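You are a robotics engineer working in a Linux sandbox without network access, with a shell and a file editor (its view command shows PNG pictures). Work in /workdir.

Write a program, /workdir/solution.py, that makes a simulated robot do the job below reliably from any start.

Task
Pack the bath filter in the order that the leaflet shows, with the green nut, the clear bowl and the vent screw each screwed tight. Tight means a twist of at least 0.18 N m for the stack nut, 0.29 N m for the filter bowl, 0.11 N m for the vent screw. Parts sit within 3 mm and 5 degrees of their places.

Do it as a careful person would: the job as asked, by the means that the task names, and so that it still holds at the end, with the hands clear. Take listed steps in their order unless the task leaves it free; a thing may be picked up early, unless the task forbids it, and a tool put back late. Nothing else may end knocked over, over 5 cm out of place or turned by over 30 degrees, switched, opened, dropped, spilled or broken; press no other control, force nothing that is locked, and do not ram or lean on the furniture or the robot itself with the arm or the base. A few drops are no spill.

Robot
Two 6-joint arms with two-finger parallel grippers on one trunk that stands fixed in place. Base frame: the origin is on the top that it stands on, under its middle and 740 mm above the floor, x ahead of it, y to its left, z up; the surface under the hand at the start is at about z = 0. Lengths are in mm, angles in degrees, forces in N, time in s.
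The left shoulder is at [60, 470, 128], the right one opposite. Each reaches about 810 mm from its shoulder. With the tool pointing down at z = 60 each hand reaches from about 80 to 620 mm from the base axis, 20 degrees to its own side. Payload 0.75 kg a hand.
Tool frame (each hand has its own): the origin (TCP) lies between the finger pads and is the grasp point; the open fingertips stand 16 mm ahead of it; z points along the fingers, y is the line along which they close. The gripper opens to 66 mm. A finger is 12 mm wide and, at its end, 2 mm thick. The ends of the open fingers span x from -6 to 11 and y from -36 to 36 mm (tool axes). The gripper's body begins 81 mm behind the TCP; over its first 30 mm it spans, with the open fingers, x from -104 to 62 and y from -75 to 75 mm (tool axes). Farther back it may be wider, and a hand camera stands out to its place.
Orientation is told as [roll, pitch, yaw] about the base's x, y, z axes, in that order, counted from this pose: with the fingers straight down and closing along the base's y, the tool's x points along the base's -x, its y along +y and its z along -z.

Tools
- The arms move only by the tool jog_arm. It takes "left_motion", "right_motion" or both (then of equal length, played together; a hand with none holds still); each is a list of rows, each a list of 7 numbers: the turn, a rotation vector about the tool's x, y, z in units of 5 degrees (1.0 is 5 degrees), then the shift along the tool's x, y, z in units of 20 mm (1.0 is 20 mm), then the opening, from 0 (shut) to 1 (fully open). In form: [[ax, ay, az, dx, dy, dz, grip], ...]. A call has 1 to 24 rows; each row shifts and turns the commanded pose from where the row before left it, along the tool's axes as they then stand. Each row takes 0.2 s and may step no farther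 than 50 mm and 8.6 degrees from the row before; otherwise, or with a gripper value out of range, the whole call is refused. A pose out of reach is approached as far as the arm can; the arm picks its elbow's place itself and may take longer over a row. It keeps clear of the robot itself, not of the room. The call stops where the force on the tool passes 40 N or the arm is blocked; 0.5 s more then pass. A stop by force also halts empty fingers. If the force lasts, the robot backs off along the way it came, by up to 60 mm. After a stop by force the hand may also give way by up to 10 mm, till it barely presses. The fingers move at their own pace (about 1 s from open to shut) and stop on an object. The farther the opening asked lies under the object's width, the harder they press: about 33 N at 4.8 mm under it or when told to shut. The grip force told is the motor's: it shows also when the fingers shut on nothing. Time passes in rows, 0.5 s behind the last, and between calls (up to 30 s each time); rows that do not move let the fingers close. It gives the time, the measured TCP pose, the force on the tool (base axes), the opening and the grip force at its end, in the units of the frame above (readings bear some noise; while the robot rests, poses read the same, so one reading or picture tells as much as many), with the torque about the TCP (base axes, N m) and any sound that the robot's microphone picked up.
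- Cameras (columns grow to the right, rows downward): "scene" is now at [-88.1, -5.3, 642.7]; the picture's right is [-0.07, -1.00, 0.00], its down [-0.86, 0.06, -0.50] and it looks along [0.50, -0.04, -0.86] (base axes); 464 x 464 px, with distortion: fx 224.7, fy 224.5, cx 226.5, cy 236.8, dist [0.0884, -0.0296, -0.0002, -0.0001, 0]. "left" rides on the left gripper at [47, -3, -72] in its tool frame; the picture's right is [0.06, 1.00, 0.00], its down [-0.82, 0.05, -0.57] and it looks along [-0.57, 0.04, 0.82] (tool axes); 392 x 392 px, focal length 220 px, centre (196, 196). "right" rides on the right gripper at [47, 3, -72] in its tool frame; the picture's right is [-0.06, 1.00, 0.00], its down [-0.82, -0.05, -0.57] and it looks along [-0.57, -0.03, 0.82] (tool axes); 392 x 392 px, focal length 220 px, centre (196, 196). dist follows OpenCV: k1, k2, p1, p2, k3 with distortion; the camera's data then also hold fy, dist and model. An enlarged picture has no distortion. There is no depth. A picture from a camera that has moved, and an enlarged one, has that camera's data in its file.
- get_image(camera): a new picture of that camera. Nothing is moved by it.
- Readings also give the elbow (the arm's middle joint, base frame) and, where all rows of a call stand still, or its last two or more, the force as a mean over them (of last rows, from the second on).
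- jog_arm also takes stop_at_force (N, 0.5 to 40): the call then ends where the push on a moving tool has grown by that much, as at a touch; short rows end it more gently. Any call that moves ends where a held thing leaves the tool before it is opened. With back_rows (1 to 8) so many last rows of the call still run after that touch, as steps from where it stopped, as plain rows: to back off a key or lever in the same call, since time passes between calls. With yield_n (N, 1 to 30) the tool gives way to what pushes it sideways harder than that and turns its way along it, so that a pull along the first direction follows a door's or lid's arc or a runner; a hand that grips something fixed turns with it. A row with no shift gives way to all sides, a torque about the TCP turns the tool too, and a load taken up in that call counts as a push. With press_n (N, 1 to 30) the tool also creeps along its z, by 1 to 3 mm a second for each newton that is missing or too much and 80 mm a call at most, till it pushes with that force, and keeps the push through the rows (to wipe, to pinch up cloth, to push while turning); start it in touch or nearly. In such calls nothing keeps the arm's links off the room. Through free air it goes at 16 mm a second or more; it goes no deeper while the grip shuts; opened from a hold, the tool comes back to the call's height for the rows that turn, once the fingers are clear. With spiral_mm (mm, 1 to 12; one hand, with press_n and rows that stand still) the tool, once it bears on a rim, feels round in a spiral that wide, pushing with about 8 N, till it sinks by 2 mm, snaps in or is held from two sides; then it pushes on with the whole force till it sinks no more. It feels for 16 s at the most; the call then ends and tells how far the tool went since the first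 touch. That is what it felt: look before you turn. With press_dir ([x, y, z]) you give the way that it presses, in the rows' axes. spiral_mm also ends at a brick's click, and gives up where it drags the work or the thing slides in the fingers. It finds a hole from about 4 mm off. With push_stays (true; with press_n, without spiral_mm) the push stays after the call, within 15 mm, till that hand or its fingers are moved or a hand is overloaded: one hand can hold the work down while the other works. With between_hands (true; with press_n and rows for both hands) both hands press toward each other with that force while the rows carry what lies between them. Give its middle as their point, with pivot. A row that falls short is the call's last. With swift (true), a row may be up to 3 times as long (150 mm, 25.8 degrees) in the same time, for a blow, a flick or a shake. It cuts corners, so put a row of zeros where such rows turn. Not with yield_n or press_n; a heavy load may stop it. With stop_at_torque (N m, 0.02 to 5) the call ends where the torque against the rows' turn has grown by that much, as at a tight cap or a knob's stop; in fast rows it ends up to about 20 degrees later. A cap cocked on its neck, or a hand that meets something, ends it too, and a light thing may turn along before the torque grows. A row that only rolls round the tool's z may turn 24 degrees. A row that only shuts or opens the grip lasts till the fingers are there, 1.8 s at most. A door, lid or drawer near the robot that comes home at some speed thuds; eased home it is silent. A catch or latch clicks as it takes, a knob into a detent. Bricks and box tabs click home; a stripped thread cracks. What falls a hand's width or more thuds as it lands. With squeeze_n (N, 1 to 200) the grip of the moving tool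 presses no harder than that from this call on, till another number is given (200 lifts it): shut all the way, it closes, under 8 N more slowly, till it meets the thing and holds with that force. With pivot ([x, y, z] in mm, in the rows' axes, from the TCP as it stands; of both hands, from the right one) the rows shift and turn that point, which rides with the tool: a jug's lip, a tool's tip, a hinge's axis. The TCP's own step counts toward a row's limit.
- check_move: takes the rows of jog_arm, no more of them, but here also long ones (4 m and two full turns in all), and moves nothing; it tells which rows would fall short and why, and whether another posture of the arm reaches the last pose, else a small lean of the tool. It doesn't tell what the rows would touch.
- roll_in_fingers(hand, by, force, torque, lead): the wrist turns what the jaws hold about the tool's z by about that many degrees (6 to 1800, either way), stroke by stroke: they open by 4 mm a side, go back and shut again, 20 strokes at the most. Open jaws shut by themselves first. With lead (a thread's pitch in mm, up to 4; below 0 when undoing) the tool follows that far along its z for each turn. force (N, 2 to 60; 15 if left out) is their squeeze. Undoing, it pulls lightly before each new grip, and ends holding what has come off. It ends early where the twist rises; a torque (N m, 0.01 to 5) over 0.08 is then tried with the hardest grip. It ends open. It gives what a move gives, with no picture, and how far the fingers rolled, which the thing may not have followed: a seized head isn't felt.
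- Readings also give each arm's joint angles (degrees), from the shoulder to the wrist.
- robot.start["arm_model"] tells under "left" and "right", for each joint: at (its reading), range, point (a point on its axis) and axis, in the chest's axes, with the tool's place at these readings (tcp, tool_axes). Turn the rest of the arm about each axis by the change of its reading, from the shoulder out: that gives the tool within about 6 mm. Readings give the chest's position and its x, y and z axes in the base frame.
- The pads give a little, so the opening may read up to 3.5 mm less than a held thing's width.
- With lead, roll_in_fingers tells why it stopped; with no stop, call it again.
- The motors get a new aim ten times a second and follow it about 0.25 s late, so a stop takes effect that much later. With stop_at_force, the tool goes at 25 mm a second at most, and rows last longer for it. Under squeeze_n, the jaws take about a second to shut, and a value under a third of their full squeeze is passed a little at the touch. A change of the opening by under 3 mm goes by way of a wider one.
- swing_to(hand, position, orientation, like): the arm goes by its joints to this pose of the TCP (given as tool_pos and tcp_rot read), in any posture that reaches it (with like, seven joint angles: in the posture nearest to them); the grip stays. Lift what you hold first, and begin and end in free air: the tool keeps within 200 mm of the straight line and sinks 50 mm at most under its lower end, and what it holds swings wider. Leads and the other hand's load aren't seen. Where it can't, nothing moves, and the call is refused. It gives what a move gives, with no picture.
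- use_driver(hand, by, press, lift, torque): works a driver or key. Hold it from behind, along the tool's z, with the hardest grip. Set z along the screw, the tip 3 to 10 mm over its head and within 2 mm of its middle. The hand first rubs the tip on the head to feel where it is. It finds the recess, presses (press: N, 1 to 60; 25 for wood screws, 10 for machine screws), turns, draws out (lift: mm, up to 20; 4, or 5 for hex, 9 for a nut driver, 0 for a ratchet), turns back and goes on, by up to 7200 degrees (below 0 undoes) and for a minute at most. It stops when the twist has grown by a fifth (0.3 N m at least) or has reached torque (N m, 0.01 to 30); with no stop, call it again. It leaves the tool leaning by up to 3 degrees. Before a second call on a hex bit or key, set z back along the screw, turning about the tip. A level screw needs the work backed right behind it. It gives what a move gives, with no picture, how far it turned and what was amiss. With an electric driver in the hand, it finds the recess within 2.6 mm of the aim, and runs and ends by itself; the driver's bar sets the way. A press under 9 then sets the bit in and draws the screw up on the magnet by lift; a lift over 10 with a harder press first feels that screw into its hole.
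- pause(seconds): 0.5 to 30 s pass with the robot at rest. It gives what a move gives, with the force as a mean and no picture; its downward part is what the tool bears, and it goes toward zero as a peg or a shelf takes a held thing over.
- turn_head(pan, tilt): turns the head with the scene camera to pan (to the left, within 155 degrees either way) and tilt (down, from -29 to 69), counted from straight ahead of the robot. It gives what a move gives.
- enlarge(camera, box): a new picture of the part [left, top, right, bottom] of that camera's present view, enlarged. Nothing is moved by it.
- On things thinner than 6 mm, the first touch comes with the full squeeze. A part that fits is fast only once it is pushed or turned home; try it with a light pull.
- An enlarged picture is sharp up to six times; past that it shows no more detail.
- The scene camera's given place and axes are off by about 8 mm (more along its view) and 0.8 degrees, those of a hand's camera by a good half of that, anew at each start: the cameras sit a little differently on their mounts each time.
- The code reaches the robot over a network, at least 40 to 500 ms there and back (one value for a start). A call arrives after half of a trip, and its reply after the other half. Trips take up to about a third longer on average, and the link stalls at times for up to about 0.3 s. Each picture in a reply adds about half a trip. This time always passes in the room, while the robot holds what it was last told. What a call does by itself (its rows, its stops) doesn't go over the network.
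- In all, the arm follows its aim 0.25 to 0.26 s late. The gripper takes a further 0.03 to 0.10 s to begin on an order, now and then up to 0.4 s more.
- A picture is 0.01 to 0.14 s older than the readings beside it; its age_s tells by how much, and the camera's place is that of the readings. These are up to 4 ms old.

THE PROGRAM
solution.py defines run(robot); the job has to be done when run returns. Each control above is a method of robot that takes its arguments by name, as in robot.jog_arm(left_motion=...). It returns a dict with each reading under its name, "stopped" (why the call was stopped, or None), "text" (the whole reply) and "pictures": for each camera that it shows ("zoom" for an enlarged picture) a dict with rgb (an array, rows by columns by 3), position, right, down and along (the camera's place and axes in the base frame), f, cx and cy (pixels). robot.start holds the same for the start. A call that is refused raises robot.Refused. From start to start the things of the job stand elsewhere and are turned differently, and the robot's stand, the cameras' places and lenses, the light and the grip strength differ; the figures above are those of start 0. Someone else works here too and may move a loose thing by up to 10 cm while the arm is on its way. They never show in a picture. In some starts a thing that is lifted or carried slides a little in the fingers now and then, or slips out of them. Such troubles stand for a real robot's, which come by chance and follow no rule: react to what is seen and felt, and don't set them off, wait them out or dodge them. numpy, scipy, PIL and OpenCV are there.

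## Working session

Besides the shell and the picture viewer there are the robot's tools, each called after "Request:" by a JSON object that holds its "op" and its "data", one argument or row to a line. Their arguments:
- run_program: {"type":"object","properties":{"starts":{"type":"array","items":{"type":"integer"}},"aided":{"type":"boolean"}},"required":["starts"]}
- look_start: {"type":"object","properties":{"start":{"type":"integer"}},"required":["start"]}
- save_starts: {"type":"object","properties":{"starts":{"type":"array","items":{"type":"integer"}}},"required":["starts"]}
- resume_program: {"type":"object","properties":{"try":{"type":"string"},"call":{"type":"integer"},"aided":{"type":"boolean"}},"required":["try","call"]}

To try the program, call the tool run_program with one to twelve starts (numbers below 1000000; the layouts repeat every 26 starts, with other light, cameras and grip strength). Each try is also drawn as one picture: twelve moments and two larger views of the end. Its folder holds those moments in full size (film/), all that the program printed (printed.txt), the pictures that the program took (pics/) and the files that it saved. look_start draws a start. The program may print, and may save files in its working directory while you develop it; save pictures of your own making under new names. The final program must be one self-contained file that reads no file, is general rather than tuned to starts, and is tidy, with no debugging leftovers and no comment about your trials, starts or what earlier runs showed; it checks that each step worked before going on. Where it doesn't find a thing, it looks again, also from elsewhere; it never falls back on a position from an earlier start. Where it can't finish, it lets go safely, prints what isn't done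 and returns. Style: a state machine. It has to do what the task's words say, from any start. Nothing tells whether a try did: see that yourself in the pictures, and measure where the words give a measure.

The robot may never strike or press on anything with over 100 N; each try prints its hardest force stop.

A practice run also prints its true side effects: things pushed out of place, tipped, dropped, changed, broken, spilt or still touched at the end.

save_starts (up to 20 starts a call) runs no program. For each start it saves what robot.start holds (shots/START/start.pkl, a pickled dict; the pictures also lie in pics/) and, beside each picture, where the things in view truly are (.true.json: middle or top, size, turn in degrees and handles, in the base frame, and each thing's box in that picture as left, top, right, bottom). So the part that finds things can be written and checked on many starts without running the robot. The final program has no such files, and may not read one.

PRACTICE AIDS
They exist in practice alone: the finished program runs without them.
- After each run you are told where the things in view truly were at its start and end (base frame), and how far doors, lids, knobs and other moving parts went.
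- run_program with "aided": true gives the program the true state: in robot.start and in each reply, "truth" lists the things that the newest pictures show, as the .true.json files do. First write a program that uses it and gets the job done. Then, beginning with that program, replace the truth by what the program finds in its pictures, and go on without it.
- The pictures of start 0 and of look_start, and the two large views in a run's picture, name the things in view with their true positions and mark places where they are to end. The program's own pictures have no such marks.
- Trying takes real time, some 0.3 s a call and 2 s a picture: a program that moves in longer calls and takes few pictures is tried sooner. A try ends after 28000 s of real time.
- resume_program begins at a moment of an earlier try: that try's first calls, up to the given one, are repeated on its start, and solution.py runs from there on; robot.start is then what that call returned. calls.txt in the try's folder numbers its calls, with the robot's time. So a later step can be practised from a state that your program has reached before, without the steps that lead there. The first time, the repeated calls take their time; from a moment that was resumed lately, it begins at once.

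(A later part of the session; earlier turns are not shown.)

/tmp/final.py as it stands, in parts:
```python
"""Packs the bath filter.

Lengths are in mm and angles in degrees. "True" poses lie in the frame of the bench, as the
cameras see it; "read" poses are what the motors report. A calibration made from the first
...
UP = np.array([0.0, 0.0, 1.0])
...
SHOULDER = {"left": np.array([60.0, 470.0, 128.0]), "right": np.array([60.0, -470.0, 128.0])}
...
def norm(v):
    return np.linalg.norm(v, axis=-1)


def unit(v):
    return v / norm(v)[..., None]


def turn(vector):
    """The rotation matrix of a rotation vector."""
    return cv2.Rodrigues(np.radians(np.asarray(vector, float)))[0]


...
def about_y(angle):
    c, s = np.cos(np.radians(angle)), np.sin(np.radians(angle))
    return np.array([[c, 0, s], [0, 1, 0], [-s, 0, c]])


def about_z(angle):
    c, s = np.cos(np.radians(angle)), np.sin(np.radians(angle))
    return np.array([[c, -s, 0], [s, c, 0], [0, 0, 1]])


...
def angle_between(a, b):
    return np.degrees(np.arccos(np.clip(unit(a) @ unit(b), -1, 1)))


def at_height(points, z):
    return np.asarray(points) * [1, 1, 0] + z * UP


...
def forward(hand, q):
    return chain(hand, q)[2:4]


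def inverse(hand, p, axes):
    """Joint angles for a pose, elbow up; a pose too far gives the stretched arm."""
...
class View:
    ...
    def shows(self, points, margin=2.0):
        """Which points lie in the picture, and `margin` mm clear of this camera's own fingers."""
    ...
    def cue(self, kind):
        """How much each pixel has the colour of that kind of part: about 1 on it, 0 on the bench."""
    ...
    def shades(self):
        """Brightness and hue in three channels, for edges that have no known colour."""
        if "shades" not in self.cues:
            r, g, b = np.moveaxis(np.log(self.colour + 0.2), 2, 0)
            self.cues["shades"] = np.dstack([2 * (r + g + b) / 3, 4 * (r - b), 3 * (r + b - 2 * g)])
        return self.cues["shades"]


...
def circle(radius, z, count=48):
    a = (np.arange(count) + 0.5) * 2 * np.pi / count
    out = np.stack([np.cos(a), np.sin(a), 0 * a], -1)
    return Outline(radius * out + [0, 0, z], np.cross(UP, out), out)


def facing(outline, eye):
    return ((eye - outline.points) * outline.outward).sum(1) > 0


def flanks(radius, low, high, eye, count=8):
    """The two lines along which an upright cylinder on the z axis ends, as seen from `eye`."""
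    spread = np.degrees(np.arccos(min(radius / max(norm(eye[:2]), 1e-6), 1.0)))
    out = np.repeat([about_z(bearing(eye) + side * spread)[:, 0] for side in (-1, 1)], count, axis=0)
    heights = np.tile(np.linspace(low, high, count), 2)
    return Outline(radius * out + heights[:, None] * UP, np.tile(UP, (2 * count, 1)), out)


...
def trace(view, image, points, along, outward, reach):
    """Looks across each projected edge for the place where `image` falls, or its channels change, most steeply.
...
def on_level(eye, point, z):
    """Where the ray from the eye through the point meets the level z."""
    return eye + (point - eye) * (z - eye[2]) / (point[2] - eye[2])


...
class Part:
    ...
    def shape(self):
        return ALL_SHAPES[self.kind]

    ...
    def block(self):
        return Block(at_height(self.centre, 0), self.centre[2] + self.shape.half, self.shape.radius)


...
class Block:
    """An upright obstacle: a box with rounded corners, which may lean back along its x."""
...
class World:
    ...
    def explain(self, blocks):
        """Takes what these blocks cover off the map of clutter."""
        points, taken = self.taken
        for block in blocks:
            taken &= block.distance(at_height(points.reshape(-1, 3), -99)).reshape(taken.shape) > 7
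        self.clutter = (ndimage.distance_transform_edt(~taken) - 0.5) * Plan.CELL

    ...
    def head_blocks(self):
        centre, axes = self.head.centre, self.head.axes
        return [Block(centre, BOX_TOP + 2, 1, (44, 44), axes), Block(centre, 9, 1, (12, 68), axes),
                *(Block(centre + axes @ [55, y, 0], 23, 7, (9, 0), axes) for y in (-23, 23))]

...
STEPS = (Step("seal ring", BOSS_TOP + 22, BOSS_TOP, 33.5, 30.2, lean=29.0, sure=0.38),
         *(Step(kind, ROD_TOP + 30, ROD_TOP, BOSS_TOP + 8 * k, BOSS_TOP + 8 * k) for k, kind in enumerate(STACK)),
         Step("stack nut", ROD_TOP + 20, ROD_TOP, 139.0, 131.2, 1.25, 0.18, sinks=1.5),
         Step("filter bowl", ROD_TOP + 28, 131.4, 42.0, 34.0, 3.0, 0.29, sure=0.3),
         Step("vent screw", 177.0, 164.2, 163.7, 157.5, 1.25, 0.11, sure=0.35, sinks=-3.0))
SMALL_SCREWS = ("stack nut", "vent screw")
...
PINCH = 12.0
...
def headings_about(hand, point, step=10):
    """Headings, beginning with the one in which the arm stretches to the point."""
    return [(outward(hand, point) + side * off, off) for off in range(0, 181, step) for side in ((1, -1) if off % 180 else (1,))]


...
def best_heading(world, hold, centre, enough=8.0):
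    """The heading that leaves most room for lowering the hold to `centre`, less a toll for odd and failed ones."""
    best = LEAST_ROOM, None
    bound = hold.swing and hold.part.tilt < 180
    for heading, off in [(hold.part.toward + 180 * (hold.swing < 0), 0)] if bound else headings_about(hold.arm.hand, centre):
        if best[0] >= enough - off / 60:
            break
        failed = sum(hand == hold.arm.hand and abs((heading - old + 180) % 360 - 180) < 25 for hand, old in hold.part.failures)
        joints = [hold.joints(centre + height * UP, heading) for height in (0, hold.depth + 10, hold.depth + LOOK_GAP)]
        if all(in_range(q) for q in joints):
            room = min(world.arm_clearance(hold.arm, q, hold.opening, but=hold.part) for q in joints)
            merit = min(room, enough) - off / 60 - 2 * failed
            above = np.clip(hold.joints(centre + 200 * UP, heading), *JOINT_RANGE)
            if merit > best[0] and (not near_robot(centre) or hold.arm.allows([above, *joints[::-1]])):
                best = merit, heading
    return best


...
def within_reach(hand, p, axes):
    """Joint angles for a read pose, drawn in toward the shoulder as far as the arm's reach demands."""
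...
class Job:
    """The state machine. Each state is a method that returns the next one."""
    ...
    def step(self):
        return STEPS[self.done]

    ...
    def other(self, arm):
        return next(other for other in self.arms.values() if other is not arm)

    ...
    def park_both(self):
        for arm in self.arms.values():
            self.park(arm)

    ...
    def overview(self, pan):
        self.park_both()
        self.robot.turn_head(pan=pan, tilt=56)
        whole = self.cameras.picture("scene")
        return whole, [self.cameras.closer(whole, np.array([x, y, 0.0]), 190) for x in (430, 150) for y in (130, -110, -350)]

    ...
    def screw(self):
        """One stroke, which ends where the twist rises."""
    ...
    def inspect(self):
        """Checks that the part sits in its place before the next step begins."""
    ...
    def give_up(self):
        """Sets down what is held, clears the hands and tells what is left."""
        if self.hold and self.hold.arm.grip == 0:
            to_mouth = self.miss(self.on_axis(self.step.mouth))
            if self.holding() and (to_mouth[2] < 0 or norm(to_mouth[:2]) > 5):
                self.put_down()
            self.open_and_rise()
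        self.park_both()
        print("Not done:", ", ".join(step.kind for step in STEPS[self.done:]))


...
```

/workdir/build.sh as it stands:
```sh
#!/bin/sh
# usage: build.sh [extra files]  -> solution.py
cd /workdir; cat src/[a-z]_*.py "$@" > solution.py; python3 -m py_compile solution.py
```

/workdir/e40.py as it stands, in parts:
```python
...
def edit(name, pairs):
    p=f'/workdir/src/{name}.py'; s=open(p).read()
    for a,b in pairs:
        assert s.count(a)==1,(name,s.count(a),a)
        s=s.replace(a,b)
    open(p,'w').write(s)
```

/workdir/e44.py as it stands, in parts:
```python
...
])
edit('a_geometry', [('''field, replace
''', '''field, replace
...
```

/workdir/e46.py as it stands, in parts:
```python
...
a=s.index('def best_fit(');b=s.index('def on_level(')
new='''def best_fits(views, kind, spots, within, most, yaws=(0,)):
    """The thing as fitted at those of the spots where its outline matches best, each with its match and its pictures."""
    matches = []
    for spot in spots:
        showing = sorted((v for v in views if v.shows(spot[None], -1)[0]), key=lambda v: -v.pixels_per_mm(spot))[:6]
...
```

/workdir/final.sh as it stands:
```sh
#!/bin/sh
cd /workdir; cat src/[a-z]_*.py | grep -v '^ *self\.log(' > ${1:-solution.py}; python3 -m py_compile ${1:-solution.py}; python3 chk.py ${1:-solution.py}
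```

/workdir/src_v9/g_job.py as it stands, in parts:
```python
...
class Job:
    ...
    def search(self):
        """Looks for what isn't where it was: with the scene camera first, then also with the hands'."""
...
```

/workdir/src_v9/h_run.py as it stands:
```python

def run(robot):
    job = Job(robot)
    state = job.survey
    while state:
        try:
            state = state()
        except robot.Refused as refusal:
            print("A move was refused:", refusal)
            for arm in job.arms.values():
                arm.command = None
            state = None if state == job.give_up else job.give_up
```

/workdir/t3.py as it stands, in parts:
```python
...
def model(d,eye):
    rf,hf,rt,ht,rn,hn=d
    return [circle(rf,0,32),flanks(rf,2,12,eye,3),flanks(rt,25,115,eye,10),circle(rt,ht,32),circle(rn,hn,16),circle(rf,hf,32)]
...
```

```bash
cd /workdir && python3 dig.py 055 2>&1 | cut -c1-220 | head -120
```

```text
055_start184 align0@77 held0@82=['1.36', '-0.08', '-1.2', '16.90', '0.81', '0.55'] set_aside0@83 align0@99 held0@105=['5.42', '0.74', '1.14', '1.16', '0.82', '0.35'] align0@113 held0@118=['6.34', '0.46', '2.55', '1.66', 
    tw {12: '0.13 0.08 0.09 0.48', 13: '0.59', 14: '0.25 0.24 0.34'} placed {0: (-0.36, 0.53), 12: (-0.28, 0.66), 13: (0.59, 0.38), 14: (-0.13, 0.57)}
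055_start185 align2@141 align8@332 align8@342 align8@355 held12@475=['0.53', '-1.29', '1.94', '1.86', '0.59', '0.40']
    tw {12: '0.41', 13: '0.67', 14: '0.37'} placed {0: (-0.43, 0.47), 12: (-0.52, 0.76), 13: (0.75, 0.52), 14: (-0.23, 0.43)}
055_start186 search2@121 align5@239 align5@249 held5@254=['-0.2', '0.22', '0.35', '7.09', '0.69', '0.83'] align5@264 set_aside12@476
    tw {12: '0.59', 13: '0.06 0.64', 14: '0.33'} placed {0: (-0.79, 0.61), 12: (-0.42, 0.74), 13: (-0.02, 0.48), 14: (-1.94, 0.43)}
055_start187 align2@140 set_aside8@334 align9@389
    tw {12: '0.52', 13: '0.68', 14: '0.21 0.19 0.23 0.22 0.35'} placed {0: (0.33, 0.61), 12: (-0.3, 0.64), 13: (0.95, 0.5), 14: (-0.58, 0.45)}
055_start188 align2@139 align5@248 align7@317 align7@330 align7@340 held13@622=['-0.15', '0.31', '6.1', '0.51', '0.56', '0.49']
    tw {12: '0.51', 13: '0.11 0.09 0.39 0.56', 14: '0.05 0.28'} placed {0: (-0.95, 0.44), 12: (-0.28, 0.64), 13: (0.23, 0.41), 14: (-0.52, 0.67)}
055_start189 search1@98 align3@197 align4@237 align4@246 align4@255 align11@469 align11@482 align11@491 set_aside12@531
    tw {12: '0.54', 13: '0.10 0.12 0.08 0.48 0.64', 14: '0.26 0.24 0.25 0.42'} placed {0: (-0.59, 0.52), 12: (-0.57, 0.53), 13: (-0.15, 0.39), 14: (-0.51, 0.46)}
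055_start191 held0@73=['0.63', '0.69', '-1.33', '0.51', '0.78', '0.48'] set_aside12@438 set_aside14@654
    tw {12: '0.13 0.21 0.31 0.38', 13: '0.69', 14: '0.43'} placed {0: (-0.81, 0.48), 12: (0.47, 0.51), 13: (-0.3, 0.36), 14: (-0.11, 0.65)}
055_start192 held0@73=['1.09', '-0.51', '-1.45', '1.41', '0.80', '0.47'] align0@80 align8@337 set_aside12@446 set_aside14@670
    tw {12: '0.46', 13: '0.07 0.67', 14: '0.38'} placed {0: (-0.26, 0.6), 12: (-0.23, 0.81), 13: (0.36, 0.5), 14: (-0.46, 0.61)}
055_start193 held13@545=['-0.36', '-0.44', '0.97', '0.49', '0.58', '0.45']
    tw {12: '0.52', 13: '0.68', 14: '0.49'} placed {0: (-0.29, 0.55), 12: (0.06, 0.51), 13: (-0.14, 0.38), 14: (0.01, 0.57)}
055_start194 set_aside11@388 align12@439 held14@651=['0.53', '-0.02', '0.1', '1.87', '0.54', '0.46']
    tw {12: '0.06 0.42', 13: '0.30 0.40 0.55', 14: '0.35'} placed {0: (-0.59, 0.46), 12: (-0.29, 0.62), 13: (0.1, 0.36), 14: (-0.2, 0.63)}
055_start195 align3@183 align4@227 set_aside14@686
    tw {12: '0.43', 13: '0.12 0.82', 14: '0.26 0.22 0.26'} placed {0: (-0.43, 0.55), 12: (0.62, 0.72), 13: (0.41, 0.52), 14: (-0.18, 0.45)}
055_start196 held4@207=['1.01', '-0.17', '-1.19', '8.73', '0.69', '0.95'] align8@320 held13@577=['-0.25', '0.29', '1.44', '0.77', '0.59', '0.48']
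    tw {12: '0.12 0.12 0.15 0.29 0.43', 13: '0.72', 14: '0.20 0.25 0.24 0.44'} placed {0: (0.1, 0.6), 12: (-0.43, 0.61), 13: (0.6, 0.43), 14: (-0.06, 0.6)}
```

View /workdir/runs/055_start186/film.png

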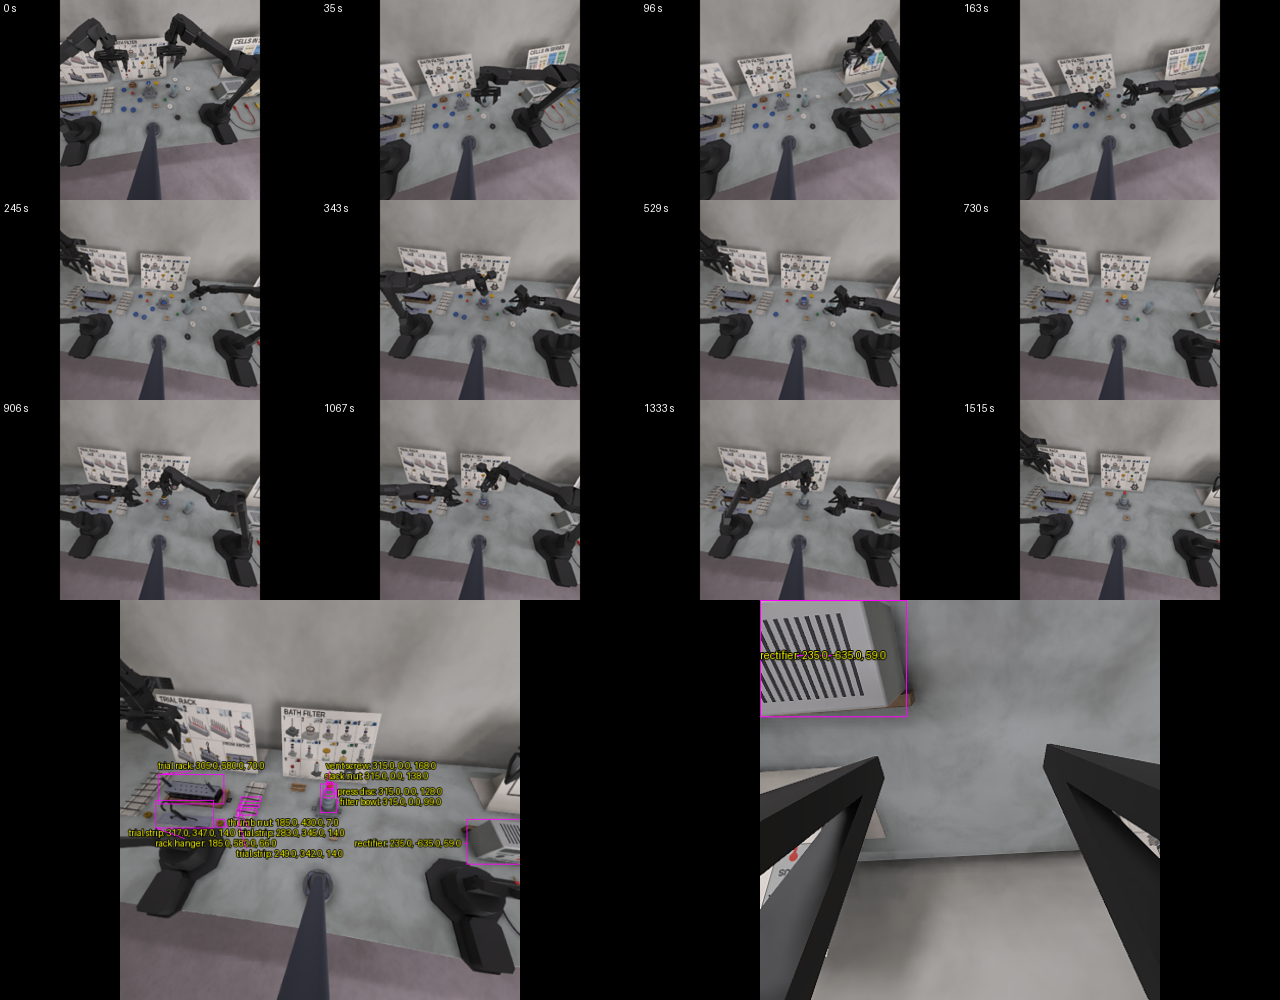

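```bash
cd /workdir && ls runs/055_start186/film; grep -n "== inspect 1[234]" -A3 runs/055_start186/log.txt; python3 - <<'E'
from PIL import Image
import glob,re
import numpy as np
L=open('/workdir/runs/055_start186/log.txt').read().split('\n')
ks=[]
for i,l in enumerate(L):
    if re.search('== inspect 1[234]',l): ks.append(int(re.search(r'\[v(\d+)\]',L[i+2]).group(1)))
ims=[Image.open(f'/workdir/runs/055_start186/v{k:03d}.jpg').resize((450,450)) for k in ks]
f=sorted(glob.glob('/workdir/runs/055_start186/film/*'))
print(f)
e=Image.open([x for x in f if x.endswith('png')][11]).convert('RGB');w=e.size[0]
ims.append(e.crop((int(w*.35),int(w*.35),int(w*.7),int(w*.7))).resize((450,450),Image.LANCZOS))
Image.fromarray(np.hstack([np.array(i) for i in ims])).save('/workdir/v/a.png')
E
```

```text
00_0s.png
01_35s.png
02_96s.png
03_163s.png
04_245s.png
05_343s.png
06_529s.png
07_730s.png
08_906s.png
09_1067s.png
10_1333s.png
11_1515s.png
491: 601 1033.9 == inspect 12
492- 605    0.0 rod [v78]
493- 605    0.0 rod [v79]
494- 605    0.0 placed ([-0.14 -0.13 -0.42], 0.00, 0.92, 0.74)
--
545: 680 1214.2 == inspect 13
546- 684    0.0 rod [v84]
547- 684    0.0 rod [v85]
548- 684    0.0 placed ([ 0.03 -0.15 -0.02], 0.00, 0.54, 0.48)
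--
599: 782 1503.9 == inspect 14
600- 786    0.0 rod [v90]
601- 786    0.0 rod [v91]
602- 786    0.0 placed ([ 0.01 -0.04 -1.94], 0.00, 1.00, 0.43)
['/workdir/runs/055_start186/film/00_0s.png', '/workdir/runs/055_start186/film/01_35s.png', '/workdir/runs/055_start186/film/02_96s.png', '/workdir/runs/055_start186/film/03_163s.png', '/workdir/runs/055_start186/film/04_245s.png', '/workdir/runs/055_start186/film/05_343s.png', '/workdir/runs/055_start186/film/06_529s.png', '/workdir/runs/055_start186/film/07_730s.png', '/workdir/runs/055_start186/film/08_906s.png', '/workdir/runs/055_start186/film/09_1067s.png', '/workdir/runs/055_start186/film/10_1333s.png', '/workdir/runs/055_start186/film/11_1515s.png']
```

View /workdir/v/a.png

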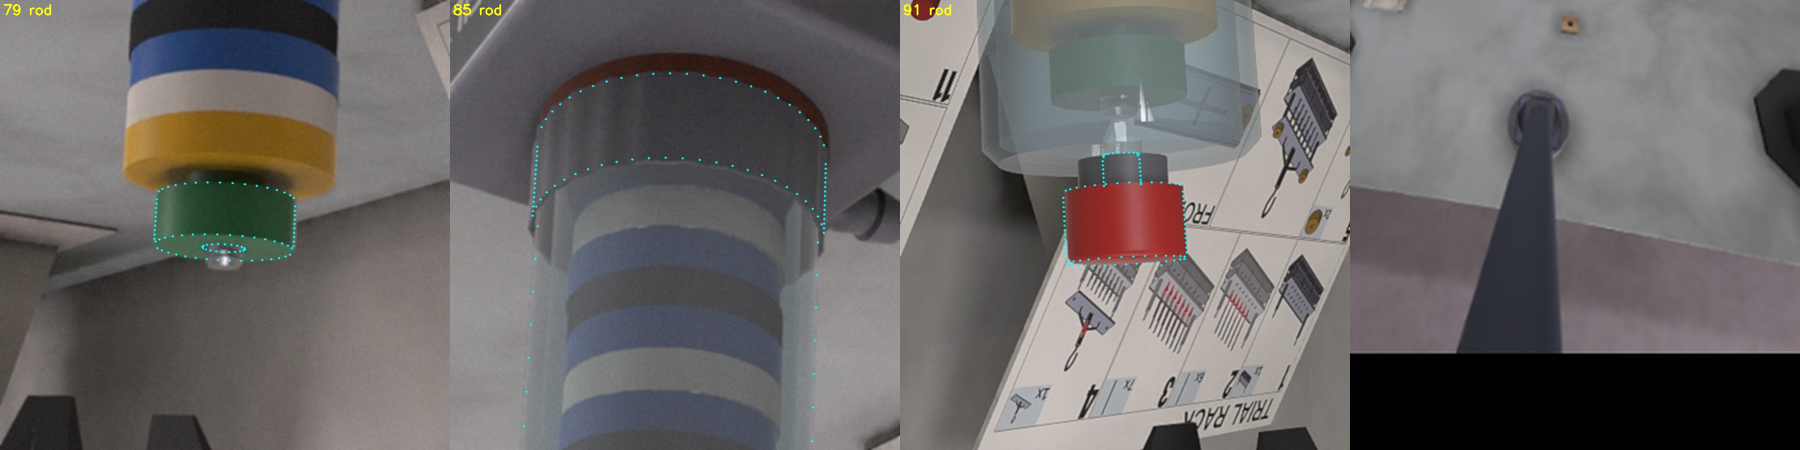

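```bash
cd /workdir && for s in 195 187 189 196; do echo == $s; awk '/== start_thread 14/{f=1} f' runs/055_start$s/log.txt | grep -E "stroke|twist|started|STOP" | cut -c1-110; done
```

```text
== 195
 718 1204.7 started 149.87 1.52 [0.62 0.75 1.32] True -0.02
 728 1233.1 stroke 162.16 149.99 0.08 22.20 [ -0.17   0.92 184.86]
 738 1262.1 stroke 161.12 149.56 0.07 22.20 [ -0.18   0.92 185.95]
 751 1300.8 stroke 160.08 149.18 0.02 22.20 [  0.01  -0.47 184.37]
 763 1335.8 stroke 159.04 149.66 0.04 22.20 [ -0.2   -1.15 182.08]
 776 1373.4 stroke 158.00 149.54 0.03 22.20 [ -0.29  -0.56 181.37]
 787 STOP jog_arm stopped in row 17 (right hand): the torque grew by the amount asked; the commanded pose is n
 787 1407.9 stroke 157.50 101.27 -0.21 22.20 [  0.31  -0.46 179.67]
 789 1410.0   twist 103.47 0.26 22.20
 790 1411.2   twist 105.48 0.22 22.20
 791 1412.5   twist 107.59 0.26 22.20
== 187
 697 1142.9 started 149.57 1.38 [ 2.52 -0.26  1.21] True -0.03
 708 1169.6 stroke 162.16 149.46 -0.01 22.40 [ -1.01   0.31 186.17]
 719 1197.8 stroke 161.12 150.00 0.06 22.40 [ -0.61   1.73 183.43]
 731 1236.6 stroke 160.08 149.40 0.09 22.40 [ -0.61   1.64 183.03]
 743 1276.8 stroke 159.04 149.74 0.06 22.40 [ -0.73   1.25 182.71]
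 755 1315.4 stroke 157.99 149.64 0.03 22.40 [ -0.63   1.86 181.67]
 767 STOP jog_arm stopped in row 15 (right hand): the torque grew by the amount asked; the commanded pose is n
 767 1352.2 stroke 157.50 93.29 -0.16 22.40 [ -1.12   0.57 179.77]
 769 1354.2   twist 95.49 0.19 22.40
 770 1355.3   twist 97.50 0.21 22.40
 771 1356.5   twist 99.48 0.19 22.40
 772 1357.7   twist 101.59 0.23 22.40
 773 1358.9   twist 103.49 0.22 22.40
 774 1360.0   twist 104.68 0.35 22.40
== 189
 772 1403.9 started 150.02 1.50 [ 0.18 -0.47  1.39] True 0.00
 784 1436.2 stroke 162.16 149.23 0.06 22.30 [ -0.1    0.84 188.07]
 794 1464.2 stroke 161.12 149.49 0.07 22.30 [ -0.2   -0.46 185.06]
 807 1505.6 stroke 160.08 149.70 0.08 22.30 [ -0.     0.34 184.39]
 819 1545.5 stroke 159.04 149.80 0.05 22.30 [ -0.1    0.44 182.8 ]
 831 1582.7 stroke 158.00 149.74 0.06 22.30 [ -0.3   -0.86 180.28]
 842 STOP jog_arm stopped in row 17 (right hand): the torque grew by the amount asked; the commanded pose is n
 842 1618.6 stroke 157.50 104.81 -0.05 22.30 [  0.59  -0.66 180.69]
 844 1621.0   twist 106.79 0.26 22.30
 845 1622.5   twist 108.80 0.24 22.30
 846 1623.9   twist 110.87 0.25 22.30
 847 1625.3   twist 111.70 0.42 22.30
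== 196
 668 1081.1 started 149.75 1.52 [ 0.86 -0.39  1.38] True -0.07
 678 1108.2 stroke 162.16 149.35 0.05 22.40 [ -0.89   0.73 185.3 ]
 688 1135.2 stroke 161.12 149.64 0.07 22.40 [ -0.55   0.43 185.19]
 700 1172.8 stroke 160.08 149.71 0.03 22.40 [ -0.48  -0.83 184.58]
 714 1211.6 stroke 159.04 149.42 0.04 22.40 [ -0.72   0.18 184.74]
 726 1248.9 stroke 158.00 149.60 0.02 22.40 [ -0.85   0.55 180.28]
 737 STOP jog_arm stopped in row 15 (right hand): the torque grew by the amount asked; the commanded pose is n
 737 1283.9 stroke 157.50 95.99 -0.16 22.40 [ -1.52   0.3  182.72]
 739 1285.9   twist 97.90 0.20 22.40
 740 1287.0   twist 99.78 0.25 22.40
 741 1288.2   twist 101.78 0.24 22.40
 742 1289.3   twist 102.59 0.44 22.40
```

```bash
cd /workdir && grep -nE "#" /tmp/final.py | grep -v -- "-----" ; awk 'length>130 {print FILENAME": "FNR": "length}' /tmp/final.py; awk 'length>120' /tmp/final.py | wc -l; grep -niE "start[s ]|trial|run |debug|earlier" /tmp/final.py | head -30; sed -n '/def survey/,/def gauge/p' /tmp/final.py
```

```text
147:    tumbles: tuple = ()  # the other tilts at which it can rest
192:# The head: its box, the threaded boss on it and the rod, with their heights over the bench.
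197:# The part of the bench on which the things of the job may lie.
204:# A finger's outline in the tool frame: x, y beyond the pad, z.
805:    # Joint offsets, give of the three pitch joints per N m, shift and turn of the camera, shift of the foot.
874:    toward: float = 0.0  # the heading in which its top is tilted
1013:# In the tool frame: the finger rail, the camera, the bracket opposite it, and the wrist.
1181:    ROLL_STIFFNESS = 0.17  # N m a degree
1340:    hover: float  # where it is measured
1341:    mouth: float  # where it meets what it goes on
1342:    rest: float  # where it comes to rest when lowered
1343:    seat: float  # where it ends
1345:    twist: float = 0.0  # the torque that counts as tight, N m
1346:    lean: float = 24.0  # at which the rod passes between the hand's finger rail and its bracket
1347:    sure: float = 0.45  # the share of its rims that has to match for a measurement to count
1348:    sinks: float = 2.5  # how far under the mouth it has to get to count as entered
1369:# How high over a part's lowest point the fingertips end when they pick it up, and when they screw it.
1372:# The point on the tool's z about which a screwed part is held.
1374:# How far over a part the fingertips stop for a first look at it.
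1376:# The least room that a grasp is tried with; the fingers may nudge a neighbour.
1378:# How far the hand swings a tumbled part up at one go.
1390:    swing: float = 0.0  # about its y, toward the upright, for a tumbled part
1615:# Where the right hand looks from, counted from the head: x, y, z, lean, and the x, y that its camera turns to.
1619:# Where the scene camera turns for one overview after another.
1622:# The offsets at which a part feels for the rod or the hole, one after the other.
/tmp/final.py: 214: 132
/tmp/final.py: 437: 137
29
652:        start = centre + 10 * at_height(axes[:, 2], 0)
654:        options.append((match.max(), start + shifts[match.argmax()], axes))
938:    start = np.concatenate([m.values for m in models.values()] + [part.centre[:2] for part in parts])
1061:    runs = [ys[run] for run in ndimage.find_objects(ndimage.label(columns)[0])]
1063:            for run in runs if len(run) > 12]
2089:        start = arm.q[5]
    def survey(self):
        """Calibrates the cameras and arms on the parts, and maps the bench."""
        self.tries += 1
        if self.tries > 4:
            return self.give_up
        whole, views = self.overview(PANS[(self.tries - 1) % len(PANS)])
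        middle = self.world.head.centre if self.world else middle_of_work(views)
        if middle is None:
            return self.survey
        views += self.look_around(middle)
        for hand, arm in self.arms.items():
            arm.tie_camera([view for view in views if view.camera == hand])
        parts, misfit = calibrate(self.cameras.models, views)
        self.cameras.models["scene"].place(whole)
        head = find_head(views)
        head = head and fit_outline(views, "rod", at_height(head.centre, 0), head.axes, 2.0, (2, 2, 0), yaw=1.0, by_colour=False)
        if head is None or misfit > 1.5:
            return self.survey
        self.world = World(head, leaflet_blocks(whole))
        self.world.parts = [Part(part.kind, part.centre) for part in parts]
        bowl = find_bowl(views)
        if bowl:
            self.world.parts.append(Part("filter bowl", at_height(bowl.centre, BOWL.middle)))
        self.world.map_clutter(views)
        if norm(head.centre - middle) > 50 or (bowl is None and self.tries < len(PANS)):
            return self.survey
        self.tries = 0
        return self.gauge

    def gauge(self):
```

```bash
cd /workdir && for f in runs/0{3,4,5}*/log.txt; do r=$(basename $(dirname $f)); grep -B3 "LOST" $f | grep -E "==|LOST" | tr '\n' ' ' | sed "s/^/$r /" | cut -c1-260; grep -q LOST $f && echo; done 2>/dev/null | grep -v '^$'; ls runs | cut -c1-3 | uniq -c | tr '\n' ' '
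```

```text
034_start6  598 1052.7 == lost 13  598 1052.7 LOST 66.00 [343.69 -27.19 208.81] 
040_start12  273  484.9 == lost 6  273  484.9 LOST 53.80 [295.54 -26.44 170.05]  327  561.5 == lost 6  327  561.5 LOST 54.00 [294.41 -25.96 181.73] 
047_start157  540  745.9 == lost 12  540  745.9 LOST 39.30 [ 294.92 -175.59  237.75] 
048_start164  144  310.7 == lost 0  144  310.7 LOST 66.00 [360.95  45.61 126.02] 
053_start183  664 1044.3 == lost 13  664 1044.3 LOST 65.70 [ 293.8  -176.81  202.72] 
      1 002       1 004       1 005       3 006       1 007       2 008       1 009       1 010       1 011       1 012      12 013       2 014       1 015       1 016       1 017       1 018       2 019       6 020       4 021       1 022       1 023       1 024       1 025       1 026       1 027       1 028       1 029       1 030       1 031       1 032       1 033       3 034       1 035       1 036       8 037       1 038       1 039      12 040      10 041       1 043      12 044      12 045      12 047       1 048       1 049       1 050       1 051       1 052      12 053       1 054      12 055 
```

```bash
cd /workdir && for f in runs/0{44,45,47,53,55}*/log.txt; do r=$(basename $(dirname $f)); grep -E "SOUND|ODD|STOP" $f | grep -v "torque grew" | sed "s/^/$r /" | cut -c1-250; done | head -70
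```

```text
044_start105  215 STOP jog_arm stopped in row 5 (right hand): the force on the tool passed its limit at 45 N (the readings are from after the stop); the commanded pose is now the measured one
044_start115  272 STOP jog_arm stopped in row 7 (right hand): the force on the tool passed its limit at 54 N (the readings are from after the stop); the commanded pose is now the measured one
045_start120  687 ODD jog_arm ["right hand out of reach, approached as far as the arm can: row 2 (row 2: the arm would meet the robot's body; short by 4.0 mm and 0.0 degrees)"]
045_start125  316 ODD jog_arm ["right hand out of reach, approached as far as the arm can: row 3 (row 3: the arm would meet the robot's body; short by 4.0 mm and 0.0 degrees)"]
045_start131  479 ODD jog_arm ["right hand out of reach, approached as far as the arm can: row 1 (row 1: the arm would meet the robot's body; short by 3.0 mm and 0.0 degrees)"]
047_start140  723 STOP jog_arm stopped in row 1 (right hand): the force on the tool passed its limit at 40 N (the readings are from after the stop); the commanded pose is now the measured one
047_start157  527 SOUND ['heard: thud']
053_start177  311 ODD jog_arm ["right hand out of reach, approached as far as the arm can: row 2 (row 2: the arm would meet the robot's body; short by 5.0 mm and 0.0 degrees)"]
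053_start177  313 ODD jog_arm ["right hand out of reach, approached as far as the arm can: row 1 (row 1: the arm would meet the robot's body; short by 7.0 mm and 1.0 degrees)"]
053_start177  315 ODD jog_arm ["right hand out of reach, approached as far as the arm can: row 1 (row 1: the arm would meet the robot's body; short by 8.0 mm and 1.0 degrees)"]
053_start183  441 ODD jog_arm ["right hand out of reach, approached as far as the arm can: row 1 (row 1: the arm would meet the robot's body; short by 3.0 mm and 0.0 degrees)"]
053_start183  453 STOP jog_arm stopped in row 1 (right hand): the force on the tool passed its limit at 40 N (the readings are from after the stop); the commanded pose is now the measured one
```

```bash
cd /workdir && for f in src/*.py; do awk -v f=$f 'length>120 && !/self\.log\(/ {print f":"FNR": "$0}' $f; done
```

```text
src/b_vision.py:73: FINGER = np.array([[x, y, z] for z, xs, ys in ((16.5, (-2, 8.5), (0, 2)), (-20, (-9, 15), (0, 21)), (-55, (-28, 33), (0, 26)))
src/b_vision.py:82:         return np.any([(r < radius + margin) & (z > low - margin) & (z < high + margin) for radius, low, high in cylinders], axis=0)
src/b_vision.py:90:         low, high, thick = (np.interp(z, (-55, -20, 16.5), bound) for bound in ((-28, -10, -4), (33, 16, 9), (26, 21, 2)))
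src/b_vision.py:92:         return (z < 16.5 + margin) & (x > low - margin) & (x < high + margin) & (beyond > -margin) & (beyond < thick + margin)
src/b_vision.py:202:                 "head": lambda: cv2.GaussianBlur((b - g) / scale * (np.abs(b - r) < 0.2) * (light > 0.5), (0, 0), 1.0) / 0.055,
src/b_vision.py:305:         edges += circle(radius, low, int(3 * radius)) + circle(radius, high, int(3 * radius)) + flanks(radius, low + 1, high - 1, eye, 5)
src/b_vision.py:332:         return outline[(outline.points[:, 2] > 0) | facing(outline, eye) | (norm(outline.points[:, :2]) < shape.bore + 1)]
src/b_vision.py:383: def fit_outline(views, kind, centre, axes=np.eye(3), reach=4.0, spread=(8.0, 8.0, 8.0), tilt=0.0, yaw=0.0, by_colour=True):
src/b_vision.py:416:             found, normal, height = trace(view, view.cue(kind) if by_colour else view.shades(), origin + outline.points @ frame.T,
src/b_vision.py:451:     one, other = (view.sample(view.shades(), view.project(points + side * across + shifts[:, None])) for side in (-1, 1))
src/b_vision.py:468:         match = rim_match(side, "filter bowl", middle, swung @ axes, shifts) - 0.0005 * norm(slides) - 0.002 * abs(swing)
src/b_vision.py:519:     for axes in [np.eye(3)] + ring * [about_z(toward) @ about_y(tilt) for toward in range(0, 360, 15) for tilt in (13, 19)]:
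src/b_vision.py:555:         valid = view.shows(grid, 3.0) & (-rays[..., 2] > 0.3 * norm(rays)) & (rays @ view.axes[:, 2] < view.focal[0] / 0.42)
src/b_vision.py:596:             guess = at_height(on_level(view.eye, peak, shape.high if kind == "felt pad" else shape.middle), shape.middle)
src/b_vision.py:634:     """The thing as fitted at those of the spots where its outline matches best, each with its match and its pictures."""
src/d_world.py:99:         self.explain(self.head_blocks() + [part.block() for part in self.parts] + [Block(ring, 12, 44) for ring in rings])
src/d_world.py:121:             part = min((p for p in self.parts if p.kind == sighting.kind), key=lambda p: norm(p.centre - spot), default=None)
src/e_arm.py:40:         return inverse(self.hand, eye - self.camera_bias[:3] - tool @ (self.model.mount[0] + self.camera_bias[3:]), tool)
src/e_arm.py:84:         poses = [self.command] + [forward(self.hand, q) for q in [*np.linspace(self.q, stations[0], 7)[1:], *stations[1:]]]
src/f_plan.py:91:         self.attitude = turn(np.cross(tilted, UP) / np.sinc(angle_between(tilted, UP) / 180) * 180 / np.pi) @ self.attitude
src/f_plan.py:106:     pinch = {"filter bowl": [2, 0, 0], "stack nut": [1, 0, PINCH], "vent screw": [1, 0, PINCH]}.get(part.kind, [3, 0, 14])
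src/f_plan.py:129:     return [(outward(hand, point) + side * off, off) for off in range(0, 181, step) for side in ((1, -1) if off % 180 else (1,))]
src/f_plan.py:140:     for heading, off in [(hold.part.toward + 180 * (hold.swing < 0), 0)] if bound else headings_about(hold.arm.hand, centre):
src/f_plan.py:143:         failed = sum(hand == hold.arm.hand and abs((heading - old + 180) % 360 - 180) < 25 for hand, old in hold.part.failures)
src/f_plan.py:226:         return within_reach(arm.hand, at_height(p, max(p[2], height)) + pull * unit(at_height(SHOULDER[arm.hand] - p, 0)), axes)
src/g_job.py:179:         return whole, [self.cameras.closer(whole, np.array([x, y, 0.0]), 190) for x in (430, 150) for y in (130, -110, -350)]
src/g_job.py:198:         views = [self.cameras.closer(self.cameras.picture(hand), point, radius) for hand in (arm.hand, self.other(arm).hand)]
src/g_job.py:269:                  if any(in_range(hold.joints(spot + 45 * UP, heading)) for heading, _ in headings_about(hold.arm.hand, spot, 45)))
src/g_job.py:311:         head = head and fit_outline(views, "rod", at_height(head.centre, 0), head.axes, 2.0, (2, 2, 0), yaw=1.0, by_colour=False)
```

```bash
cd /workdir && python3 - <<'E'
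from e40 import edit
edit('a_geometry',[('''"""Packs the bath filter.

Lengths''','''"""Packs the bath filter: seal ring, eleven discs, stack nut, bowl and vent screw.

The job is a state machine (class Job). After survey and gauge, each step of the leaflet passes through

    choose, approach, grasp, carry, align, insert, lower or start_thread, screw, tighten, release, inspect.

A state that finds its work not done hands over to search, back_off, set_aside, lost or retake,
and where nothing helps to give_up.

Lengths''')])
edit('b_vision',[
('''FINGER = np.array([[x, y, z] for z, xs, ys in ((16.5, (-2, 8.5), (0, 2)), (-20, (-9, 15), (0, 21)), (-55, (-28, 33), (0, 26)))
''','''FINGER = np.array([[x, y, z]
                   for z, xs, ys in ((16.5, (-2, 8.5), (0, 2)), (-20, (-9, 15), (0, 21)), (-55, (-28, 33), (0, 26)))
'''),
('''(z < high + margin) for radius, low, high in cylinders], axis=0)''','''(z < high + margin)
                       for radius, low, high in cylinders], axis=0)'''),
('''(np.interp(z, (-55, -20, 16.5), bound) for bound in ((-28, -10, -4)''','''(np.interp(z, (-55, -20, 16.5), bound)
                            for bound in ((-28, -10, -4)'''),
('''        return (z < 16.5 + margin) & (x > low - margin) & (x < high + margin) & (beyond > -margin) & (beyond < thick + margin)
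''','''        beside = (x > low - margin) & (x < high + margin)
        return (z < 16.5 + margin) & beside & (beyond > -margin) & (beyond < thick + margin)
'''),
('''(light > 0.5), (0, 0), 1.0) / 0.055,''','''(light > 0.5),
                                                 (0, 0), 1.0) / 0.055,'''),
('''circle(radius, high, int(3 * radius)) + flanks(radius, low + 1, high - 1, eye, 5)
''','''circle(radius, high, int(3 * radius))
        edges += flanks(radius, low + 1, high - 1, eye, 5)
'''),
('''        return outline[(outline.points[:, 2] > 0) | facing(outline, eye) | (norm(outline.points[:, :2]) < shape.bore + 1)]
''','''        inner = norm(outline.points[:, :2]) < shape.bore + 1
        return outline[(outline.points[:, 2] > 0) | facing(outline, eye) | inner]
'''),
('''spread=(8.0, 8.0, 8.0), tilt=0.0, yaw=0.0, by_colour=True):''','''spread=(8.0, 8.0, 8.0), tilt=0.0, yaw=0.0,
                by_colour=True):'''),
('''            found, normal, height = trace(view, view.cue(kind) if by_colour else view.shades(), origin + outline.points @ frame.T,
''','''            image = view.cue(kind) if by_colour else view.shades()
            found, normal, height = trace(view, image, origin + outline.points @ frame.T,
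'''),
('''shifts[:, None])) for side in (-1, 1))
    return np.sqrt''','''shifts[:, None]))
                  for side in (-1, 1))
    return np.sqrt'''),
('''swung @ axes, shifts) - 0.0005 * norm(slides) - 0.002 * abs(swing)
''','''swung @ axes, shifts)
        match = match - 0.0005 * norm(slides) - 0.002 * abs(swing)
'''),
('''    for axes in [np.eye(3)] + ring * [about_z(toward) @ about_y(tilt) for toward in range(0, 360, 15) for tilt in (13, 19)]:
''','''    askew = [about_z(toward) @ about_y(tilt) for toward in range(0, 360, 15) for tilt in (13, 19)]
    for axes in [np.eye(3)] + ring * askew:
'''),
('''        valid = view.shows(grid, 3.0) & (-rays[..., 2] > 0.3 * norm(rays)) & (rays @ view.axes[:, 2] < view.focal[0] / 0.42)
''','''        steep, near = -rays[..., 2] > 0.3 * norm(rays), rays @ view.axes[:, 2] < view.focal[0] / 0.42
        valid = view.shows(grid, 3.0) & steep & near
'''),
('''            guess = at_height(on_level(view.eye, peak, shape.high if kind == "felt pad" else shape.middle), shape.middle)
''','''            level = shape.high if kind == "felt pad" else shape.middle
            guess = at_height(on_level(view.eye, peak, level), shape.middle)
'''),
('''"""The thing as fitted at those of the spots where its outline matches best, each with its match and its pictures."""''',
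 '''"""The thing as fitted at the spots where its outline matches best, each with its match and its pictures."""'''),
])
edit('d_world',[
('''        self.explain(self.head_blocks() + [part.block() for part in self.parts] + [Block(ring, 12, 44) for ring in rings])
''','''        self.explain(self.head_blocks() + [part.block() for part in self.parts]
                     + [Block(ring, 12, 44) for ring in rings])
'''),
('''            part = min((p for p in self.parts if p.kind == sighting.kind), key=lambda p: norm(p.centre - spot), default=None)
''','''            alike = [part for part in self.parts if part.kind == sighting.kind]
            part = min(alike, key=lambda part: norm(part.centre - spot), default=None)
'''),
])
edit('e_arm',[
('''        return inverse(self.hand, eye - self.camera_bias[:3] - tool @ (self.model.mount[0] + self.camera_bias[3:]), tool)
''','''        mount = self.model.mount[0] + self.camera_bias[3:]
        return inverse(self.hand, eye - self.camera_bias[:3] - tool @ mount, tool)
'''),
('''        poses = [self.command] + [forward(self.hand, q) for q in [*np.linspace(self.q, stations[0], 7)[1:], *stations[1:]]]
''','''        way = [*np.linspace(self.q, stations[0], 7)[1:], *stations[1:]]
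        poses = [self.command] + [forward(self.hand, q) for q in way]
'''),
])
edit('f_plan',[
('''        self.attitude = turn(np.cross(tilted, UP) / np.sinc(angle_between(tilted, UP) / 180) * 180 / np.pi) @ self.attitude
''','''        righting = np.degrees(np.cross(tilted, UP)) / np.sinc(angle_between(tilted, UP) / 180)
        self.attitude = turn(righting) @ self.attitude
'''),
('''    pinch = {"filter bowl": [2, 0, 0], "stack nut": [1, 0, PINCH], "vent screw": [1, 0, PINCH]}.get(part.kind, [3, 0, 14])
''','''    pinch = [2, 0, 0] if part.kind == "filter bowl" else [1, 0, PINCH] if part.kind in SMALL_SCREWS else [3, 0, 14]
'''),
('''for off in range(0, 181, step) for side in ((1, -1) if off % 180 else (1,))]''','''for off in range(0, 181, step)
            for side in ((1, -1) if off % 180 else (1,))]'''),
('''    bound = hold.swing and hold.part.tilt < 180
    for heading, off in [(hold.part.toward + 180 * (hold.swing < 0), 0)] if bound else headings_about(hold.arm.hand, centre):
''','''    headings = headings_about(hold.arm.hand, centre)
    if hold.swing and hold.part.tilt < 180:
        headings = [(hold.part.toward + 180 * (hold.swing < 0), 0)]
    for heading, off in headings:
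'''),
('''% 360 - 180) < 25 for hand, old in hold.part.failures)''','''% 360 - 180) < 25
                     for hand, old in hold.part.failures)'''),
('''        return within_reach(arm.hand, at_height(p, max(p[2], height)) + pull * unit(at_height(SHOULDER[arm.hand] - p, 0)), axes)
''','''        inward = unit(at_height(SHOULDER[arm.hand] - p, 0))
        return within_reach(arm.hand, at_height(p, max(p[2], height)) + pull * inward, axes)
'''),
])
edit('g_job',[
('''190) for x in (430, 150) for y in (130, -110, -350)]''','''190)
                       for x in (430, 150) for y in (130, -110, -350)]'''),
('''point, radius) for hand in (arm.hand, self.other(arm).hand)]''','''point, radius)
                 for hand in (arm.hand, self.other(arm).hand)]'''),
('''heading)) for heading, _ in headings_about(hold.arm.hand, spot, 45)))''','''heading))
                        for heading, _ in headings_about(hold.arm.hand, spot, 45)))'''),
('''(2, 2, 0), yaw=1.0, by_colour=False)''','''(2, 2, 0),
                                    yaw=1.0, by_colour=False)'''),
('''        """Sets down what is held, clears the hands and tells what is left."""
''','''        """Tells what is left, sets down what is held and clears the hands."""
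        print("Not done:", ", ".join(step.kind for step in STEPS[self.done:]) or "clearing the hands")
'''),
('''        self.park_both()
        print("Not done:", ", ".join(step.kind for step in STEPS[self.done:]))''','''        self.park_both()'''),
])
open('src/h_run.py','w').write('''

def run(robot):
    job = Job(robot)
    state = job.survey
    while state:
        try:
            state = state()
        except (robot.Refused, ValueError, LookupError, cv2.error) as trouble:
            print(f"The state {state.__name__} could not go on: {trouble}")
            for arm in job.arms.values():
                arm.command = None
            state = None if state == job.give_up else job.give_up
''')
E
./final.sh /tmp/final.py; awk 'length>120' /tmp/final.py; diff <(cat src_v9/*.py) <(cat src/*.py) | grep -c '^[<>]'; ls runs/055_start193/ | grep align | head -3; grep -n "== align" runs/055_start193/log.txt | head -3
```

```text
undefined set()
unused []
unknown attrs set()
unused attrs set()
105
s0067_align.pkl
s0097_align.pkl
s0129_align.pkl
17:  67  140.4 == align 0
48:  97  178.9 == align 1
79: 129  221.3 == align 2
```

```bash
cd /workdir && cat > x3.py <<'E'
RESUME='/workdir/runs/055_start193/s0097_align.pkl'; STATE='give_up'
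E
./build.sh devrun.py x3.py
```

```text
(no output)
```

Request:
{"op": "resume_program", "data": {
  "try": "055_start193",
  "call": 97
}}

```text
start 193: the program ran to its end; ended at 193 s after 7 calls; force stops 0; side effects: none; picture: runs/056_start193/film.png
truly, at the start (base frame, mm): seal ring middle [475.0, 100.0, 14.0], turned -90.0 degrees; grid disc middle [466.0, -83.0, 4.0], turned 109.0 degrees; felt pad middle [260.0, -32.0, 4.0], turned 89.0 degrees; grid disc middle [363.0, 126.0, 4.0], turned -68.0 degrees; carbon pad middle [305.0, -279.0, 4.0], turned -153.0 degrees; grid disc middle [501.0, 210.0, 4.0], turned -46.0 degrees; felt pad middle [171.0, 7.0, 4.0], turned 144.0 degrees; grid disc middle [229.0, 94.0, 4.0], turned 94.0 degrees; carbon pad middle [166.0, -186.0, 4.0], turned 50.0 degrees; grid disc middle [384.0, 43.0, 4.0], turned -1.0 degrees; felt pad middle [357.0, -179.0, 4.0], turned 46.0 degrees; press disc middle [91.0, -220.0, 4.0], turned 21.0 degrees; stack nut middle [467.0, -184.0, 7.0], turned -158.0 degrees; filter bowl middle [429.0, -312.0, 65.0], turned 100.0 degrees; vent screw middle [258.0, -362.0, 11.0], turned -106.0 degrees; trial strip middle [299.0, 292.0, 14.0], turned -93.0 degrees
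truly, at the end (base frame, mm): seal ring middle [365.0, -50.0, 32.0], turned -71.0 degrees; grid disc middle [466.0, -83.0, 4.0], turned 109.0 degrees; felt pad middle [260.0, -32.0, 4.0], turned 89.0 degrees; grid disc middle [363.0, 126.0, 4.0], turned -68.0 degrees; carbon pad middle [305.0, -279.0, 4.0], turned -153.0 degrees; grid disc middle [501.0, 210.0, 4.0], turned -46.0 degrees; felt pad middle [171.0, 7.0, 4.0], turned 144.0 degrees; grid disc middle [256.0, -183.0, 4.0], turned 77.0 degrees; carbon pad middle [166.0, -186.0, 4.0], turned 50.0 degrees; grid disc middle [384.0, 43.0, 4.0], turned -1.0 degrees; felt pad middle [357.0, -179.0, 4.0], turned 46.0 degrees; press disc middle [91.0, -220.0, 4.0], turned 21.0 degrees; stack nut middle [467.0, -184.0, 7.0], turned -158.0 degrees; filter bowl middle [429.0, -312.0, 65.0], turned 100.0 degrees; vent screw middle [258.0, -362.0, 11.0], turned -106.0 degrees; trial rack middle [355.0, 530.0, 70.0], turned -90.0 degrees
Not done: grid disc, felt pad, grid disc, carbon pad, grid disc, felt pad, grid disc, carbon pad, grid disc, felt pad, press disc, stack nut, filter bowl, vent screw
ended at step 1 peak MB 106 cpu 0
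```

```bash
cd /workdir && ./final.sh && cp solution.py final_v1.py && grep -nE "open\(|pickle|self\.log|truth|import os" solution.py
```

```text
undefined set()
unused []
unknown attrs set()
unused attrs set()
```

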